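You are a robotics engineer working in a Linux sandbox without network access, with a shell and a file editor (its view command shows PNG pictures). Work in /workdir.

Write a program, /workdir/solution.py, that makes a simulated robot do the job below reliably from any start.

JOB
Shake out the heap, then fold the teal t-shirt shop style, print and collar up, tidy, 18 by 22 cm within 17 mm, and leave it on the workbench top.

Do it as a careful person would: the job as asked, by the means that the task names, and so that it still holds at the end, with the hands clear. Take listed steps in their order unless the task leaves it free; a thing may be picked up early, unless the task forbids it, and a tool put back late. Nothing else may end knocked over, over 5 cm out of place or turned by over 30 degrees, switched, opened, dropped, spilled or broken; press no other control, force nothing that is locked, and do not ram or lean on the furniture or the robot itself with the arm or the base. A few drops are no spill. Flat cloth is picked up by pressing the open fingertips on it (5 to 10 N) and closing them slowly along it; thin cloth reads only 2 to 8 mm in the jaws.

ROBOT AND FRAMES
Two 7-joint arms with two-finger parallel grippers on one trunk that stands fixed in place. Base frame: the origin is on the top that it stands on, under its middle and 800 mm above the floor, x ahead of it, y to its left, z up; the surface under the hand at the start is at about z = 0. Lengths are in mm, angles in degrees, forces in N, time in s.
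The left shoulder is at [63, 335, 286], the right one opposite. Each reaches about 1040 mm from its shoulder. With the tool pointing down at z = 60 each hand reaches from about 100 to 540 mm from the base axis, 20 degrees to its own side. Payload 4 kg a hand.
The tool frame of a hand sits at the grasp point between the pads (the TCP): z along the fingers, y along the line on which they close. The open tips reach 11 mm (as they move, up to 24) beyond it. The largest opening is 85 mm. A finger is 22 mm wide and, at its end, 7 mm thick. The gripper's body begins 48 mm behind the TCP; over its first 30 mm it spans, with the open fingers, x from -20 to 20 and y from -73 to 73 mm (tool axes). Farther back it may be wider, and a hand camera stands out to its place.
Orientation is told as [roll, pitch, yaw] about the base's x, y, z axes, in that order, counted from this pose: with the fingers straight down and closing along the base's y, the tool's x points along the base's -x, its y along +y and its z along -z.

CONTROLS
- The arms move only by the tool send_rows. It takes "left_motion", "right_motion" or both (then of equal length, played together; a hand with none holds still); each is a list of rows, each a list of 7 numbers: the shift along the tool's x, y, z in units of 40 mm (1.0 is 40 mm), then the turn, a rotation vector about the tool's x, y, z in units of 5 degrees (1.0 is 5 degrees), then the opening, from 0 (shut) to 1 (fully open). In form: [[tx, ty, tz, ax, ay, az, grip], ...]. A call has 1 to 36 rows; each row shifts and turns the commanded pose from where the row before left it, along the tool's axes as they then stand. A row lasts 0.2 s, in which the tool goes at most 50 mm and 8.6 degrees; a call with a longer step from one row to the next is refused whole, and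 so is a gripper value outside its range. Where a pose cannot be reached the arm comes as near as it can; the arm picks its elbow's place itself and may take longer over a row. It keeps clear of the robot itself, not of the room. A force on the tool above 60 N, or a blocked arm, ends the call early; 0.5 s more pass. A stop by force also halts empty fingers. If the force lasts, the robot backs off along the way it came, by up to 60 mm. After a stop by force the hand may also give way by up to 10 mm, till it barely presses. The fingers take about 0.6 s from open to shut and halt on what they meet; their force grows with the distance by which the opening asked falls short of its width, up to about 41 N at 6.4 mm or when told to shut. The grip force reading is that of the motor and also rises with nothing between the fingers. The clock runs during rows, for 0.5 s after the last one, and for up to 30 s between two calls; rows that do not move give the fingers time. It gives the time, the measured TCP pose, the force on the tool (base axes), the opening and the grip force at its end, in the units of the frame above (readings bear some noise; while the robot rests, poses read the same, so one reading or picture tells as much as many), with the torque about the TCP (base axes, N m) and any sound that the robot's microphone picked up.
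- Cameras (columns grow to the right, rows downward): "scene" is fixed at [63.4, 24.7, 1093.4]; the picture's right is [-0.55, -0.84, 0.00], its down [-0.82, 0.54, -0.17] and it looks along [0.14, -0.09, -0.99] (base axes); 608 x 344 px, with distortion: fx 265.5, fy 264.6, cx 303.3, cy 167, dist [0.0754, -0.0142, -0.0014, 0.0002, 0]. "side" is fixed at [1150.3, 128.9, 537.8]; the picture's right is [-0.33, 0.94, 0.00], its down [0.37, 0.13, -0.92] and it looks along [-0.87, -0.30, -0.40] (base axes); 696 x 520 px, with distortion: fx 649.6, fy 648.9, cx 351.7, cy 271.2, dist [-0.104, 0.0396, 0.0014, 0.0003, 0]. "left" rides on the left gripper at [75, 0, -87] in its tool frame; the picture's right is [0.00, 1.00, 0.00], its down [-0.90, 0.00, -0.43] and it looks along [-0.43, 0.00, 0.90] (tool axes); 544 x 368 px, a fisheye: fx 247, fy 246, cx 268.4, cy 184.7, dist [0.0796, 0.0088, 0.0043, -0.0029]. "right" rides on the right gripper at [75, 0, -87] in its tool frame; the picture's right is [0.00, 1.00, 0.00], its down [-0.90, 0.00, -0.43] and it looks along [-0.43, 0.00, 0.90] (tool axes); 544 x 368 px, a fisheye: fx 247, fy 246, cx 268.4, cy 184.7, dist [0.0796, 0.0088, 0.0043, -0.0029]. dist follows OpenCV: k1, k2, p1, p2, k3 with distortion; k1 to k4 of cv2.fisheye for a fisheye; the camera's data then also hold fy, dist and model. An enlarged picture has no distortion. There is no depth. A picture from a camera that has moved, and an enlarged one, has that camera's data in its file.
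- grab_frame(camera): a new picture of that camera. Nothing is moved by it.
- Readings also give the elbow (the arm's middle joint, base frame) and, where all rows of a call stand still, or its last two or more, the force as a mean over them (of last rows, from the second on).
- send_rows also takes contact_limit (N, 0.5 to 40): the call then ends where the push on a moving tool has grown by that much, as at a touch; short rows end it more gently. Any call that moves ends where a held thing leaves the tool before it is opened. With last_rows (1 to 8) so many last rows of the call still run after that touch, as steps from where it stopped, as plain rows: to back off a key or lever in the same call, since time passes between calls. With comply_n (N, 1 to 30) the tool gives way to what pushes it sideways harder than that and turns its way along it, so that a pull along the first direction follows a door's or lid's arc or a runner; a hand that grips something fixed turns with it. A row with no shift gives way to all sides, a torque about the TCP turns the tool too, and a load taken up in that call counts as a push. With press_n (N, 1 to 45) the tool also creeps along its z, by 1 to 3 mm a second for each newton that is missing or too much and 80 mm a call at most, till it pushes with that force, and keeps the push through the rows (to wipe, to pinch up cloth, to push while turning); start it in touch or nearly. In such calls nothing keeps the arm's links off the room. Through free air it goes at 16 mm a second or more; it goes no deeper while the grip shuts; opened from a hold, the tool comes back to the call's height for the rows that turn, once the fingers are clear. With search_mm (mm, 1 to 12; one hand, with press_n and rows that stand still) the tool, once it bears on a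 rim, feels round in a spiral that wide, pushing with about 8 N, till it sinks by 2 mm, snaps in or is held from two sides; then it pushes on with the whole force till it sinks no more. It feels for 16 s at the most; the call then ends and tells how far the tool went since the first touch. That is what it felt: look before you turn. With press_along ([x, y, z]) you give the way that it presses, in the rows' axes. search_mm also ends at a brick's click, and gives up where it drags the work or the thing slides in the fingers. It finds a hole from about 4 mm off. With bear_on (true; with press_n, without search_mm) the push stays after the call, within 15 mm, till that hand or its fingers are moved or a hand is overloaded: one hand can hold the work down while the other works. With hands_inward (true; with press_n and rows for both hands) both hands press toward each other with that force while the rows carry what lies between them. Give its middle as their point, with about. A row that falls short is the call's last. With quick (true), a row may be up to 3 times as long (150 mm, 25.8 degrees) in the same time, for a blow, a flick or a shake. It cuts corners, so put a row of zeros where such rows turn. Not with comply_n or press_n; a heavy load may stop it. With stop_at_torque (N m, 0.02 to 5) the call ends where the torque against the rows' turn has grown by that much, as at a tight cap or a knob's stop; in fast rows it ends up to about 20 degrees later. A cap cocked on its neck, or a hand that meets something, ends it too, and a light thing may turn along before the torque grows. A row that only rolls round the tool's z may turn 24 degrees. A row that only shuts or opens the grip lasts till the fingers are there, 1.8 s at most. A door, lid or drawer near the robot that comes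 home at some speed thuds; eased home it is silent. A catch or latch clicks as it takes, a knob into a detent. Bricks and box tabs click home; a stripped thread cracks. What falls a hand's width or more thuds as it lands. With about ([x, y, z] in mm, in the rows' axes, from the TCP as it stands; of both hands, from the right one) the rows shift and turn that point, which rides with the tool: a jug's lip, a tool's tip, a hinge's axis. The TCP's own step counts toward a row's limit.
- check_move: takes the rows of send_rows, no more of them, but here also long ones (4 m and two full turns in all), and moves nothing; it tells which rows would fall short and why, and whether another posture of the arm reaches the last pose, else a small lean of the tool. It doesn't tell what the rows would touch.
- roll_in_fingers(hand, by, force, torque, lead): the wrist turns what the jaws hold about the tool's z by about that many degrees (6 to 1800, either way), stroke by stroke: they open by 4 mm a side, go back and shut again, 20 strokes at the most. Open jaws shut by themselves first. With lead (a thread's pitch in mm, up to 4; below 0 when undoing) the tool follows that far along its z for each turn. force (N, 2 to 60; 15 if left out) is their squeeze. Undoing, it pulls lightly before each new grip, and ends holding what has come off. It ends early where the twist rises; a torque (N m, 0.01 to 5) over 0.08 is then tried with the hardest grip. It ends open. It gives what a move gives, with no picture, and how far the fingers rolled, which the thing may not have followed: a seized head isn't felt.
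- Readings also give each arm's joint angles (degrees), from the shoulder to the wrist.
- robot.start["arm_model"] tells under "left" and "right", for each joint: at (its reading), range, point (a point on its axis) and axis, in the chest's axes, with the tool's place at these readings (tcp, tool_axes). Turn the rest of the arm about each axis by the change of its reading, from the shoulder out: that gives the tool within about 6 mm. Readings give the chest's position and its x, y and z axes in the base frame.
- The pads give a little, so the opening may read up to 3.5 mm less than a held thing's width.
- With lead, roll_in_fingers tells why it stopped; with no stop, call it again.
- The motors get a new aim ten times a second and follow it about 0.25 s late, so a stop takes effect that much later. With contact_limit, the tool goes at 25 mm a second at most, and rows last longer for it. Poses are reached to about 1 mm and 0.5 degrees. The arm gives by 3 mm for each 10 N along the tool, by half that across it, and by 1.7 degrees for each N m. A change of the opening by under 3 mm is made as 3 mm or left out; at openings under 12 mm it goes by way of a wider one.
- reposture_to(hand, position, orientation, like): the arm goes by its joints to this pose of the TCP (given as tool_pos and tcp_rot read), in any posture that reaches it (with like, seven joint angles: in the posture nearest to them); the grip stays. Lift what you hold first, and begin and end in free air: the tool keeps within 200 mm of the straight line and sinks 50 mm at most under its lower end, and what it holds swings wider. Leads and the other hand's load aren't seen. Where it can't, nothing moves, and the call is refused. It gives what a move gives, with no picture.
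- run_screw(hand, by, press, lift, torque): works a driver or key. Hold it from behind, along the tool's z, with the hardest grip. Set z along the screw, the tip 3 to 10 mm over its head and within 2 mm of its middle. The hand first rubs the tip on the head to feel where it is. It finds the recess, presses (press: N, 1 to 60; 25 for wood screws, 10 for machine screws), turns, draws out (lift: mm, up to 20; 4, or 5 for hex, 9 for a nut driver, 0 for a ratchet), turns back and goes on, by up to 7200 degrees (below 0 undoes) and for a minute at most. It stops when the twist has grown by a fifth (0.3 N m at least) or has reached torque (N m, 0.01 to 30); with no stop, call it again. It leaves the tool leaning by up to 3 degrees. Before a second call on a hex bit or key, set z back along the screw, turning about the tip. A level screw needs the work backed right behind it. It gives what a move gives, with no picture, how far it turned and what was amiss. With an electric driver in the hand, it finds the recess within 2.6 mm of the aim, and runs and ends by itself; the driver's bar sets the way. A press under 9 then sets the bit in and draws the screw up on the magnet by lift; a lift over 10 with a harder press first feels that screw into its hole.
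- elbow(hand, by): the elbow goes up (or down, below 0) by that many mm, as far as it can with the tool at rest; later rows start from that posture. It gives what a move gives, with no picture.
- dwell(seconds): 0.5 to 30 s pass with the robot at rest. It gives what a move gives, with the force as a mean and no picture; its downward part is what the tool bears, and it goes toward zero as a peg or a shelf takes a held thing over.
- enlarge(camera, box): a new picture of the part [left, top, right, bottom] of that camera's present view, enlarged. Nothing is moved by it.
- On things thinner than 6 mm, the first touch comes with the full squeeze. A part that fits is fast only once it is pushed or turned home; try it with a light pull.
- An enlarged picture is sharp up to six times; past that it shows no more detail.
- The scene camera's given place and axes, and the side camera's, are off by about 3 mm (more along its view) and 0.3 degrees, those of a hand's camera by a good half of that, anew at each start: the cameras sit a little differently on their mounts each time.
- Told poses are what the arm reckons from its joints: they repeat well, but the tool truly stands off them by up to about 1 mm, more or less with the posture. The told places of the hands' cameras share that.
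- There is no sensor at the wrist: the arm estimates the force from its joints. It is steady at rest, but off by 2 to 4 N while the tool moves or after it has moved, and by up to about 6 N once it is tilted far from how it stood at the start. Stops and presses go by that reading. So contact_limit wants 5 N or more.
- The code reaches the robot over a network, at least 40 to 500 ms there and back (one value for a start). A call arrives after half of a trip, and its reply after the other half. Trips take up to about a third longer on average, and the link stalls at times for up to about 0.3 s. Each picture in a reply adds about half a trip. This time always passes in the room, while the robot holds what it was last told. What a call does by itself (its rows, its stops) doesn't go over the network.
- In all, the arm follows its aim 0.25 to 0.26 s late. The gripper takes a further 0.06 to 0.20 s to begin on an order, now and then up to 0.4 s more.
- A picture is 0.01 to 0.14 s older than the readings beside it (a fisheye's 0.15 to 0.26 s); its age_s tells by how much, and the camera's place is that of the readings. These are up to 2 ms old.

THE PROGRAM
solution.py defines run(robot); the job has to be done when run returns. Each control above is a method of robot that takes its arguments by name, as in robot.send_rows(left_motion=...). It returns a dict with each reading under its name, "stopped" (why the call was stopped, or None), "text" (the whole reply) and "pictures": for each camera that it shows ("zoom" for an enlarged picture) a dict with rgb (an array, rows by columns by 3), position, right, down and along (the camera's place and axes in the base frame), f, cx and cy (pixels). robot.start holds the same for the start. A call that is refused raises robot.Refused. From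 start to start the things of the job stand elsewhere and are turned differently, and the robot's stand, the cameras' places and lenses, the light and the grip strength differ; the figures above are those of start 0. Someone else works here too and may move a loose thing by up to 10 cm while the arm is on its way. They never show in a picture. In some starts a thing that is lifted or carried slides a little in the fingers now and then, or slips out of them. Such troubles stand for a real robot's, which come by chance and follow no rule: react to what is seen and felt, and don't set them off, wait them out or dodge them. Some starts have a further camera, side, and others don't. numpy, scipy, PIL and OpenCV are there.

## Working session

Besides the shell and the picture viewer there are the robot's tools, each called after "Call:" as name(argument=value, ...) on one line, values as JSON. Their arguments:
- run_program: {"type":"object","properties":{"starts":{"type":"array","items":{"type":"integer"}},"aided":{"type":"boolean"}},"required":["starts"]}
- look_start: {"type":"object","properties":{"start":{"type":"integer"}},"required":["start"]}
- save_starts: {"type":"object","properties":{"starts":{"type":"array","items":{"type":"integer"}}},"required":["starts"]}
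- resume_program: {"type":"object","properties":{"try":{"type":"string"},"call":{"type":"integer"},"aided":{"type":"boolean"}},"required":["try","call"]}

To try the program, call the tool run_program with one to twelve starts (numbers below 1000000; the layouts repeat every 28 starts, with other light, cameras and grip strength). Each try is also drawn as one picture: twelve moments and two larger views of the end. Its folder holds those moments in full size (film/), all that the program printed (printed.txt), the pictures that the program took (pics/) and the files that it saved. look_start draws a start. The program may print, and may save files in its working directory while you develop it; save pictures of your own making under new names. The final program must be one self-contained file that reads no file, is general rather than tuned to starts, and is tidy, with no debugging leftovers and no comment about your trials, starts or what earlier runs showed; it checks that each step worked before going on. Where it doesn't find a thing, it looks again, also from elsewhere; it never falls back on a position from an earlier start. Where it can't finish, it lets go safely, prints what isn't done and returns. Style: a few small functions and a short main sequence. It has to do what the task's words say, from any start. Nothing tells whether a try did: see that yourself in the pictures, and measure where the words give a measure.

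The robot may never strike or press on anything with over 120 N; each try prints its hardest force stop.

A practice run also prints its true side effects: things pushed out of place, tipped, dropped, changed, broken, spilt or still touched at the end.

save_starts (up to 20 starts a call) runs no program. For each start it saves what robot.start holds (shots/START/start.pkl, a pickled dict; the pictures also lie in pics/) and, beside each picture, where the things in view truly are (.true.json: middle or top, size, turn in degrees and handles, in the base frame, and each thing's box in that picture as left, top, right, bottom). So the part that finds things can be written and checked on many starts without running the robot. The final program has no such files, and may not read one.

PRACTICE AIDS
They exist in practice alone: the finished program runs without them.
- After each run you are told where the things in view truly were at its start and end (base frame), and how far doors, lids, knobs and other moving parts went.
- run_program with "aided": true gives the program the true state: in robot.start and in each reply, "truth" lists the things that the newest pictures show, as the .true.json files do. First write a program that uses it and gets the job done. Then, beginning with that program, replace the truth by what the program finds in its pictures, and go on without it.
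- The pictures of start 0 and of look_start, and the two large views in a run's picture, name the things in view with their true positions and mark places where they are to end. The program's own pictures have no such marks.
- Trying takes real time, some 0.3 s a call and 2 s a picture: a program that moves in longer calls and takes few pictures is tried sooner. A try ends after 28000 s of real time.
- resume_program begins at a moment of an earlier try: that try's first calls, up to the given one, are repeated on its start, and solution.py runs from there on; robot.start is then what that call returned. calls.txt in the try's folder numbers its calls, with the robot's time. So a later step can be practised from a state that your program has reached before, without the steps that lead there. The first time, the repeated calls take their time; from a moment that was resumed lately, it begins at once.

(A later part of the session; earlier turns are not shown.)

```bash
cd /workdir && ls dev && wc -l dev/motion.py dev/vision.py dev/shirt.py dev/paths.py dev/plan.py dev/act.py dev/main.py
```

```text
act.py
base.py
build.sh
close.py
e1.py
e2.py
e3.py
ids.txt
last.py
lg.sh
log.py
m0.py
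m1.py
main.py
mock.py
mont.py
motion.py
motion_old.py
old
old10
old11
old12
old14
old15
old15b
old16
old8
old9
paths.py
plan.py
shirt.py
short.py
sights.py
sub.py
t1.py
t10.py
t11.py
t12.py
t13.py
t14.py
t15.py
t16.py
t17.py
t18.py
t19.py
t2.py
t20.py
t21.py
t22.py
t23.py
t24.py
t25.py
t26.py
t27.py
t28.py
t29.py
t3.py
t30.py
t31.py
t32.py
t33.py
t34.py
t35.py
t36.py
t37.py
t38.py
t39.py
t4.py
t40.py
t41.py
t42.py
t43.py
t44.py
t45.py
t46.py
t47.py
t48.py
t5.py
t6.py
t7.py
t8.py
t9.py
tools.py
vision.py
x0.py
x1.py
x10.py
x11.py
x2.py
x3.py
x4.py
x5.py
x6.py
x7.py
x8.py
x9.py
  276 dev/motion.py
  171 dev/vision.py
  152 dev/shirt.py
  103 dev/paths.py
  303 dev/plan.py
  271 dev/act.py
  144 dev/main.py
 1420 total
```

```bash
cd /workdir && cat dev/act.py dev/main.py
```

```text
# ---------------------------------------------------------------- handling the cloth

PRESS = 2.3    # how far below their first touch the closing fingers aim
RELEASE = (1, 1, 18), (2, 4, 36), (4, 8, 36), (30, 28, 36), (30, 130, 36)    # onward, upward, opening


def shortening(opening):
    """How far the fingertips draw back as they open."""
    return 13.3 * (opening / OPEN) ** 2.8


class Worker:
    def __init__(self, robot):
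        self.robot, self.arms, self.bench = robot, Arms(robot), Bench()
        self.planner = Planner(self.arms, self.bench)
        self.cloth = None    # where the shirt lies
        self.held = []    # where it was last let go
        self.tried = []    # where steps have failed

    def travel(self, goals, busy=None):
        """Takes empty hands to their goals. A hand without one is parked clear of the other's places."""
        arms, planner = self.arms, self.planner
        busy = np.array([p[:3] for p in goals.values()]) if busy is None else busy
        goals = {h: goals[h] if h in goals else planner.parking(h, busy) for h in HANDS}
        first, second = sorted(HANDS, key=lambda h: planner.crowding(
            *(goals[h][:3] if each == h else arms.now(each)[:3] for each in HANDS)))
        if not arms.swing(first, goals[first]):
            arms.swing(second, planner.parking(second, np.linspace(arms.now(first), goals[first], 5)[:, :3]))
            if not arms.swing(first, goals[first]):
                arms.circle(first, goals[first])
        if not arms.swing(second, goals[second]):
            arms.circle(second, goals[second])

    def view_of(self, target, turn=0):
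        goals = self.planner.viewpoints(target, turn)
        self.travel(goals)
        self.arms.follow({h: [p] for h, p in goals.items()})
        return View([self.robot.grab_frame(camera=c)["pictures"][c] for c in ("scene", *goals)], self.arms.bodies())

    def survey(self):
        """Finds the shirt and maps the bare bench around it and between the arms."""
        pictures = self.robot.start["pictures"]
        first = View([pictures[c] for c in ("scene", *HANDS)], self.arms.bodies())
        self.cloth = self.bench.find_cloth(first)
        if self.cloth is not None:
            self.bench.add(first, self.cloth)
        second = self.view_of(np.array([280.0, 0.0]))
        self.cloth = self.bench.find_cloth(second) if self.cloth is None else self.cloth
        sight = self.look()
        self.bench.add(second, self.cloth)
        return sight

    def look(self):
        for attempt, elsewhere in enumerate([(300, 0), (400, 450), (400, -450), (100, 750), (100, -750), (300, 0)]):
            with contextlib.suppress(Trouble):
                view = self.view_of(np.array(elsewhere, float) if self.cloth is None else self.cloth, 7 * attempt)
                self.cloth = self.bench.find_cloth(view)
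                sight = None if self.cloth is None else Sight(view, self.cloth)
                if sight and sight.area > 12000 and sight.hidden < 0.08 + 0.1 * attempt:
                    self.cloth = sight.middle
                    self.bench.add(view, self.cloth)
                    return sight
        raise Unfinished("the shirt is not to be seen")

    def worn(self, spots):
        """A cost that keeps the hands from places where a step has failed."""
        return sum((3 * over(60 - norm(spots[..., :2] - before)) for before in self.tried), 0 * spots[..., 0])

    def reaching(self, corners):
        """The cost of pinching two corners, the first with the left hand."""
        spots = at([spot for spot, _ in corners], 0)
        return self.planner.paths(*spots[:, None]) + 0.1 * self.planner.crowding(*spots) + self.worn(spots).max()

    def pinch(self, ways, outwards, height=18):
        """Presses the open fingertips on the cloth where the ways begin, and closes them along it.

        The finger that stands farther in stays in its place, so that the cloth is not drawn along.
        """
        arms, starts, inward = self.arms, {}, {}
        for (hand, way), outward in zip(ways.items(), outwards):
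            closing = toward(way[0, 3] + 90)
            inward[hand] = at(-closing * (outward @ closing) / 2, 0)
            starts[hand] = way[0] + pose(-PINCH * inward[hand], 0, opening=PINCH)
            self.tried.append(way[0, :2])
        self.travel({h: arms.reach(h, at(p, 150), p[3], p[4:6], PINCH) for h, p in starts.items()},
                    np.vstack([*ways.values()])[:, :3])
        arms.follow({h: [*(arms.reach(h, at(p, z), p[3], p[4:6], PINCH) for z in (110, 85, 62)),
                         *(p + pose(UP * z, 0) for z in (44, 30, height))] for h, p in starts.items()})
        for hand, p in starts.items():
            if not arms.follow({hand: [p - pose(UP * 14, 0)]}, step=5, contact_limit=6):
                raise Trouble("the fingers did not meet the bench")
        openings = np.append(np.linspace(PINCH, 0, 9)[1:], 0)
        rises = shortening(PINCH) - shortening(openings) - PRESS
        arms.follow({h: arms.now(h) + pose(np.outer(PINCH - openings, inward[h]) + np.outer(rises, UP), 0,
                                           opening=openings - PINCH) for h in ways})
        if not all(arms.holds(h) for h in ways):
            raise Trouble("the fingers closed on nothing")
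        del self.tried[-len(ways):]

    def carry(self, ways, part=slice(None), **options):
        """Takes the hands along a part of their ways, leaning them further where the arms' reach needs it."""
        return self.arms.follow({h: [self.arms.reach(h, p[:3], p[3], p[4:6]) for p in way[part]]
                                 for h, way in ways.items()}, **options)

    def set_down(self, ways, first, step):
        """Takes the hands to the ends of their ways and lets go."""
        self.carry(ways, slice(first, None), step=step)
        self.release(list(ways), unit(sum(way[-1, :2] - way[-3, :2] for way in ways.values())))
        self.held = [way[-1, :2] for way in ways.values()]

    def release(self, hands, onward):
        """Opens the fingers, slips them off the cloth's edge and lifts them."""
        ways = {}
        for hand in hands:
            p = self.arms.now(hand)
            rise = 0.4 * np.abs(p[4:6] @ toward(p[3] + 90))
            ways[hand] = [self.arms.reach(hand, p[:3] + at(onward[:2] * ahead, up + rise), p[3], p[4:6], opening)
                          for ahead, up, opening in RELEASE]
        with contextlib.suppress(Trouble):
            self.arms.follow(ways, step=30)

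    def shake(self, hands, stroke, times):
        down = {h: np.append(self.arms.tool(h)[1].T @ (-stroke * UP / 40), [0, 0, 0, 0]) for h in hands}
        stopped = self.arms.send({h: [row.tolist(), (-row).tolist()] * times for h, row in down.items()}, quick=True)
        if stopped:
            raise Trouble(stopped)

    def let_go(self, hand):
        p = self.arms.now(hand)
        with contextlib.suppress(Trouble):
            self.arms.follow({hand: [self.arms.reach(hand, at(p, z), p[3], p[4:6], PINCH)
                                     for z in (p[2] + 2, p[2] + 4, p[2] + 6, max(p[2] + 8, 200))]})

    def put_down(self):
        """Lets go of whatever is held, low over the bare bench, and lifts the hands."""
        arms = self.arms
        first, last = sorted(HANDS, key=lambda h: (arms.holds(h), self.bench.read("room", arms.now(h))))
        self.let_go(first)
        p = arms.now(last)
        if arms.holds(last) and p[2] > 100:
            spots = self.bench.spots(60)
            costs = self.planner.effort(last, at(spots, 100)) + 0.3 * norm(spots - p[:2]) + 2 * over(150 - self.bench.read("room", spots))
            self.cloth = spots[np.argmin(costs)]
            above, low = (arms.reach(last, at(self.cloth, z)) for z in (max(p[2], 300), 90))
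            arms.swing(first, self.planner.parking(first, np.linspace(p, above, 5)[:, :3]))
            try:
                arms.follow({last: [above, low]})
            except Trouble:
                arms.swing(last, low)
        self.let_go(last)

    def shake_out(self, sight, tips):
        """Lifts the shirt by one of some tips, shakes it, and draws it out."""
        arms, planner = self.arms, self.planner

        def cost(choice):
            hand, point, own = choice
            spot = at(sight.tip(point)[0], 0)
            again = any(norm(spot[:2] - before) < 70 for before in self.held)
            return planner.effort(hand, spot) + 600 * own - 0.3 * norm(point - sight.middle) + 150 * again + self.worn(spot)

        hand, point, _ = min(((h, *tip) for h in HANDS for tip in tips), key=cost)
        spot, outward = sight.tip(point)
        hang, frame = planner.strip(hand, spot, planner.sleeve_hand())
        tail, head = place(frame, [(0, -STRIP), (0, 0)])
        onward = unit(head - tail)
        path = np.array([at(spot, 0), at(spot, 200), at(hang, HANG), at(tail + 50 * onward, STRIP - 30),
                         at(tail + 250 * onward, 240), at(head, 10)])
        if norm(hang - tail) > 200:
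            path[3:5, 2] = 250, 150
        bearings = arms.bearing(hand, path)
        first = planner.grip(hand, pose(path, 0), outward, bearings - bearings[0])
        way = {hand: pose(path, planner.grip(hand, first[-1:], onward)[0, 3] + bearings - bearings[-1])}
        way[hand][:2], way[hand][2, 3] = first[:2], bearings[2] + 180
        self.pinch(way, [outward], 24)
        self.carry(way, slice(1, 3))
        arms.raise_elbows()
        self.shake([hand], 70, 3)
        self.set_down(way, 3, 36)
        self.cloth = (head + tail) / 2

    def stretch(self, ways, first):
        """Draws the hands apart till the cloth is taut, and widens the rest of their ways to suit."""
        arms, span = self.arms, ways["left"][first, :3] - ways["right"][first, :3]
        away = {"left": pose(unit(span), 0), "right": pose(-unit(span), 0)}
        self.carry({h: way + 70 * away[h] for h, way in ways.items()}, [first], step=8, contact_limit=5)
        for hand in HANDS:
            ways[hand][first:] += away[hand] * (norm(arms.now("left")[:2] - arms.now("right")[:2]) - 16 - norm(span)) / 2

    def lay(self, corners, paths, frame, stretch=False):
        """Lifts the shirt by two corners, shakes it, and lays it down along two paths in a frame."""
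        spots, outwards = zip(*corners)
        laid = skirting(frame, paths)
        *leads, turns, _ = self.planner.leads(spots, [path[0] for path in laid])
        turns = np.pad(np.append([0, 0], turns), (0, len(laid[0]) - 1), "edge")
        ways = self.planner.ways([np.vstack([at(spot, 0), at(spot, 120), *parts]) for spot, *parts in zip(spots, leads, laid)],
                                 outwards, turns)
        self.tried.append(frame[:2])
        self.pinch(ways, outwards)
        self.carry(ways, slice(1, 7))
        self.arms.raise_elbows()
        if stretch:
            self.stretch(ways, 6)
            self.carry(ways, [6])
        self.shake(HANDS, 50, 2)
        self.set_down(ways, 7, 35)
        self.tried.pop()
        self.cloth = np.mean([path[-4, :2] for path in laid], 0)

    def lay_best(self, plans):
        """Makes the cheapest of some lays, each given by its cost and its arguments. Tells whether there was one."""
        if plans:
            note(f"chosen {min(plans, key=lambda plan: plan[0])[3].round()} costs {[round(plan[0]) for plan in plans[::4]]}")
            self.lay(*min(plans, key=lambda plan: plan[0])[1:])
        return bool(plans)

    def spread(self, corners):
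        """Holds the shirt taut by two far corners, so that it falls open. Tells whether they were in reach.

        If the corners are its own right and left cuff, in that order, it comes to lie on its print.
        """
        planner, plans = self.planner, []
        grips = np.array([(1, 0), (-1, 0)]) * min(0.5 * norm(corners[0][0] - corners[1][0]), 200)
        sites, folding = (part[:30] for part in planner.fold_places())
        for step in (1, -1):
            held, reaching = [spot for spot, _ in corners[::step]], self.reaching(corners[::step])
            paths = laying(grips[::step], SPREAD)

            def cost(frames, rough):
                hem = planner.paths(*(place(frames, [(x, y, 0)]) for x, y in SPREAD_HEM[::step]), rough)
                return planner.lay(frames, paths, held, rough) + np.minimum(hem, 250) + self.worn(frames)

            if reaching < LIMIT:
                frames, costs = planner.places(SPREAD, cost, count=120)
                for i in np.argsort(costs)[:min(8, (costs < 1.5 * LIMIT).sum())]:
                    after = sum(planner.hem_lay(place(frames[i], SPREAD_HEM[::step]), step, sites, folding)[1:])
                    plans.append((reaching + costs[i] + 0.5 * after, corners[::step], paths, frames[i], True))
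        return self.lay_best(plans)

    def lay_by_hem(self, corners):
        """Lays the shirt out by its hem, where it can be folded. Tells whether that was in reach."""
        plans = []
        sites, folding = self.planner.fold_places()
        for step in (1, -1):
            held, reaching = [spot for spot, _ in corners[::step]], self.reaching(corners[::step])
            frame, carrying, after = self.planner.hem_lay(held, step, sites, folding + self.worn(sites))
            note(f"option {step} reach {reaching:.0f} lay {carrying:.0f} folding {after:.0f} goal {frame.round()}")
            if reaching < LIMIT and carrying < 1.2 * LIMIT and after < NO_ROOM:
                plans.append((reaching + carrying + after, corners[::step], laying(HEM_GRIPS[::step], COVER), frame))
        return self.lay_best(plans)

    def best_fold(self, frame, folds):
        """The cheapest of some folds, each given with a cost of its own: its whole cost, and each hand's path."""
        plans = []
        for cost, fold in folds:
            paths, costs = [place(frame, path) for path in fold], self.planner.folding(frame, fold)
            plans.append((cost + costs.min() + sum(self.worn(path[0]) for path in paths), paths[::(1, -1)[costs.argmin()]]))
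        cost, paths = min(plans, key=lambda plan: plan[0])
        note(f"fold cost {cost:.0f} own {self.planner.paths(*paths, square=True):.0f} via {[within(frame, p[[0, 1, -1]]).round().astype(int).tolist() for p in paths]}")
        return cost, paths

    def fold(self, paths):
        """Pinches the cloth where two paths begin and carries it over along them."""
        outwards = [unit(path[1, :2] - path[-1, :2]) for path in paths]
        outwards = [outward * np.sign(outward @ (path[0, :2] - self.cloth)) for outward, path in zip(outwards, paths)]
        ways = self.planner.ways(paths, outwards, square=True)
        self.pinch(ways, outwards)
        self.set_down(ways, 1, 30)
        self.cloth = np.mean([path[-1, :2] for path in paths], 0)


# ---------------------------------------------------------------- the job

TIME_LIMIT = 2600.0


def lies_ready(worker, sight, frame):
    """Whether the shirt lies flat on its print, with both sleeves out, in a place where it can be folded."""
    low, high = sight.bounds(frame)
    note(f"body {sight.matches(frame, BODY):.2f} low {low.round()} high {high.round()}")
    return (sight.matches(frame, BODY) > 0.77 and abs(high[1] - COLLAR) < 15 and min(-low[0], high[0]) > SIDE + 15
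            and not sight.face_up(frame)
            and worker.best_fold(frame, next_folds(worker.planner, sight, frame, 0))[0] < FOLDS_LIMIT)


def tips_to_lift(sight, chance):
    """The silhouette's tips, each with a cost: sharp ones first, and cuffs once the cloth is open enough to tell."""
    return [(point, blunt - 0.7 * (sight.area > 35000) * sight.cuff_likeness(point) + chance * np.random.random())
            for point, blunt in sight.tips()]


def open_further(worker, sight, frame, steps):
    """One step toward a flat shirt: by the hem, the cuffs, the ends or one tip. Names the step.

    No step is made thrice in a row, and the longer it takes, the more the choice of a tip is left to chance.
    """
    face_up = sight.face_up(frame)
    hem_flat = sight.area > 85000 and sight.matches(frame, HEM_END) > 0.65
    cuffs_out = sight.area > 70000 and sight.matches(frame, SHOULDERS) > 0.52 or hem_flat and face_up
    hem = hem_flat and steps[-2:] != ["hem"] * 2 and sight.corners(frame, HEM_CORNER[0], 55)
    cuffs = cuffs_out and steps[-2:] != ["cuffs"] * 2 and sight.corners(frame, SLEEVE[0], 110)
    if hem and not (face_up and cuffs) and worker.lay_by_hem(hem):
        return "hem"
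    if cuffs and worker.spread(cuffs[::-1] if face_up else cuffs):
        return "cuffs"
    ends = steps[-1:] == ["tip"] and sorted(sight.ends(), key=lambda end: -norm(end - worker.held[0]))
    if ends and norm(ends[0] - ends[1]) > 330 and worker.spread([sight.tip(end) for end in ends]):
        return "ends"
    worker.shake_out(sight, tips_to_lift(sight, min(0.15 * steps.count("tip"), 0.6)))
    return "tip"


def flatten(worker, sight):
    """Shakes the shirt out until it lies flat on its print. Gives the last look at it, and its frame."""
    steps = []
    while not lies_ready(worker, sight, frame := sight.fit()):
        note(f"area {sight.area} share {sight.matches(frame, RIM):.2f} print {sight.printed.sum() * 4} folding - {steps[-1:]}", sight, frame)
        if worker.arms.reading["time_s"] > TIME_LIMIT:
            raise Unfinished("the shirt could not be laid flat and folded tidily in time")
        if steps[-5:] == ["tip"] * 5:
            raise Unfinished("both hands reach no place with room to spread the shirt")
        try:
            steps.append(open_further(worker, sight, frame, steps))
        except Trouble as trouble:
            print("Starting a step over:", trouble)
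            worker.put_down()
        sight = worker.look()
    note(f"area {sight.area} share {sight.matches(frame, RIM):.2f} print {sight.printed.sum() * 4} folding - ready", sight, frame)
    return sight, frame


def find_again(worker, frame):
    """Looks at the shirt during the folds. Gives the look, its frame near a given one, and how many folds it shows."""
    sight = worker.look()
    width, length = np.ptp(sight.bounds(frame), axis=0)
    made = 3 if length < 330 else 2 if width < 250 else 1 if width < 375 else 0
    frame = sight.squared(frame) if made > 1 else sight.fit(frame[2] + np.arange(-16, 17, 4))
    note(f"rect {np.ptp(sight.bounds(frame), axis=0).round()} made {made} bounds {sight.bounds(frame).round().tolist()} fill {sight.area / np.ptp(sight.bounds(frame), axis=0).prod():.2f} print {sight.printed.sum() * 4} frame {frame.round()} tidy {is_tidy(sight, frame, made)}", sight, frame)
    return sight, frame, made


def is_tidy(sight, frame, made):
    """Whether the shirt has the shape that it should have after so many folds."""
    low, high = sight.bounds(frame)
    (width, length), fill = high - low, sight.area / (high - low).prod()
    if made < 2:
        return sight.matches(frame, BODY) > 0.5 and (made == 0 or abs(min(-low[0], high[0]) - CREASE) < OFF_CENTRE)
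    if made == 2:
        return abs(width - WIDTH) < TOLERANCE and length > 400 and fill > 0.85
    collar_flat = length > LENGTH - 9 and sight.collar_slant(frame) < 12
    return (max(abs(width - WIDTH), abs(length - LENGTH)) < TOLERANCE - 3 and fill > 0.85 and collar_flat
            and sight.shows_print() and sight.print_offset(frame) < OFF_CENTRE)


def next_folds(planner, sight, frame, made):
    """Ways to make the next fold, each with a cost: one side onto the back, the other, the collar's end onto the hem.

    Once all three are made, the last one is opened again.
    """
    def grips(*marks):
        return within(frame, [sight.edge(frame, mark) for mark in marks])

    if made == 3:
        return [(0, top_fold(grips(FOLDED_SHOULDER, FOLDED_SHOULDER * MIRROR), COLLAR))]
    if made == 2:
        return [(0, top_fold(grips(SHOULDER, SHOULDER * MIRROR) - (0, 4)))]
    if made == 1:
        side = np.sign(sight.bounds(frame)[:, 0].sum())
        edges = np.array([sight.bounds(frame, y, 30)[int(side < 0), 0] for y in (-110, -370)])
        choices = [(planner.folding(frame, PLAIN_TOP_FOLD).min(), side, edges + side * (2 * CREASE + 2), 0)]
        folds = [(DRAG + planner.finishing(frame, -side, by), dragging(-side, by, abs(edges.mean()))) for by in (35, 50, 65, 80)]
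    else:
        choices, folds = [], []
        for side in (1, -1):
            choices += [(planner.finishing(frame, side, pull), side, [side * CREASE] * 2, pull) for pull in (0, 50, 80, 110)]
            choices.append((min(planner.dragged(frame, side, by) for by in (50, 65, 80)), side, [side * CREASE] * 2, 0))
    for cost, side, creases, pull in choices:
        sleeve, hem = grips(SLEEVE * (side, 1), HEM_SIDE * (side, 1))
        folds += [(cost + 1.5 * inward + upward, side_fold([sleeve - (side * inward, 0), hem + (0, upward)], creases, pull))
                  for inward in np.arange(0, 1 + over(abs(sleeve[0]) - 170), 20) for upward in (0, 25, 50)]
    return folds


def fold_up(worker, sight, frame):
    """Folds the flat shirt, checking each fold. Gives the last look at it, and its size if it came out right."""
    made = 0
    for _ in range(8):
        try:
            worker.fold(worker.best_fold(frame, next_folds(worker.planner, sight, frame, made))[1])
        except Trouble as trouble:
            print("Starting a fold over:", trouble)
            worker.put_down()
        sight, frame, made = find_again(worker, frame)
        tidy = is_tidy(sight, frame, made)
        if tidy and made == 3:
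            return sight, tuple(np.ptp(sight.bounds(frame), axis=0))
        if not tidy and not (made == 3 and sight.shows_print()):
            break
    print("The folds are not tidy; shaking the shirt out again.")
    return sight, None


def run(robot):
    robot = instrument(robot)
    worker = Worker(robot)
    try:
        sight, size = worker.survey(), None
        while size is None and worker.arms.reading["time_s"] < TIME_LIMIT:
            sight, size = fold_up(worker, *flatten(worker, sight))
        print("Folded to %.0f by %.0f mm." % size if size else "Not done: the folds did not come out tidy.")
    except (Trouble, Unfinished) as trouble:
        print("Not done:", trouble)
        worker.put_down()
```

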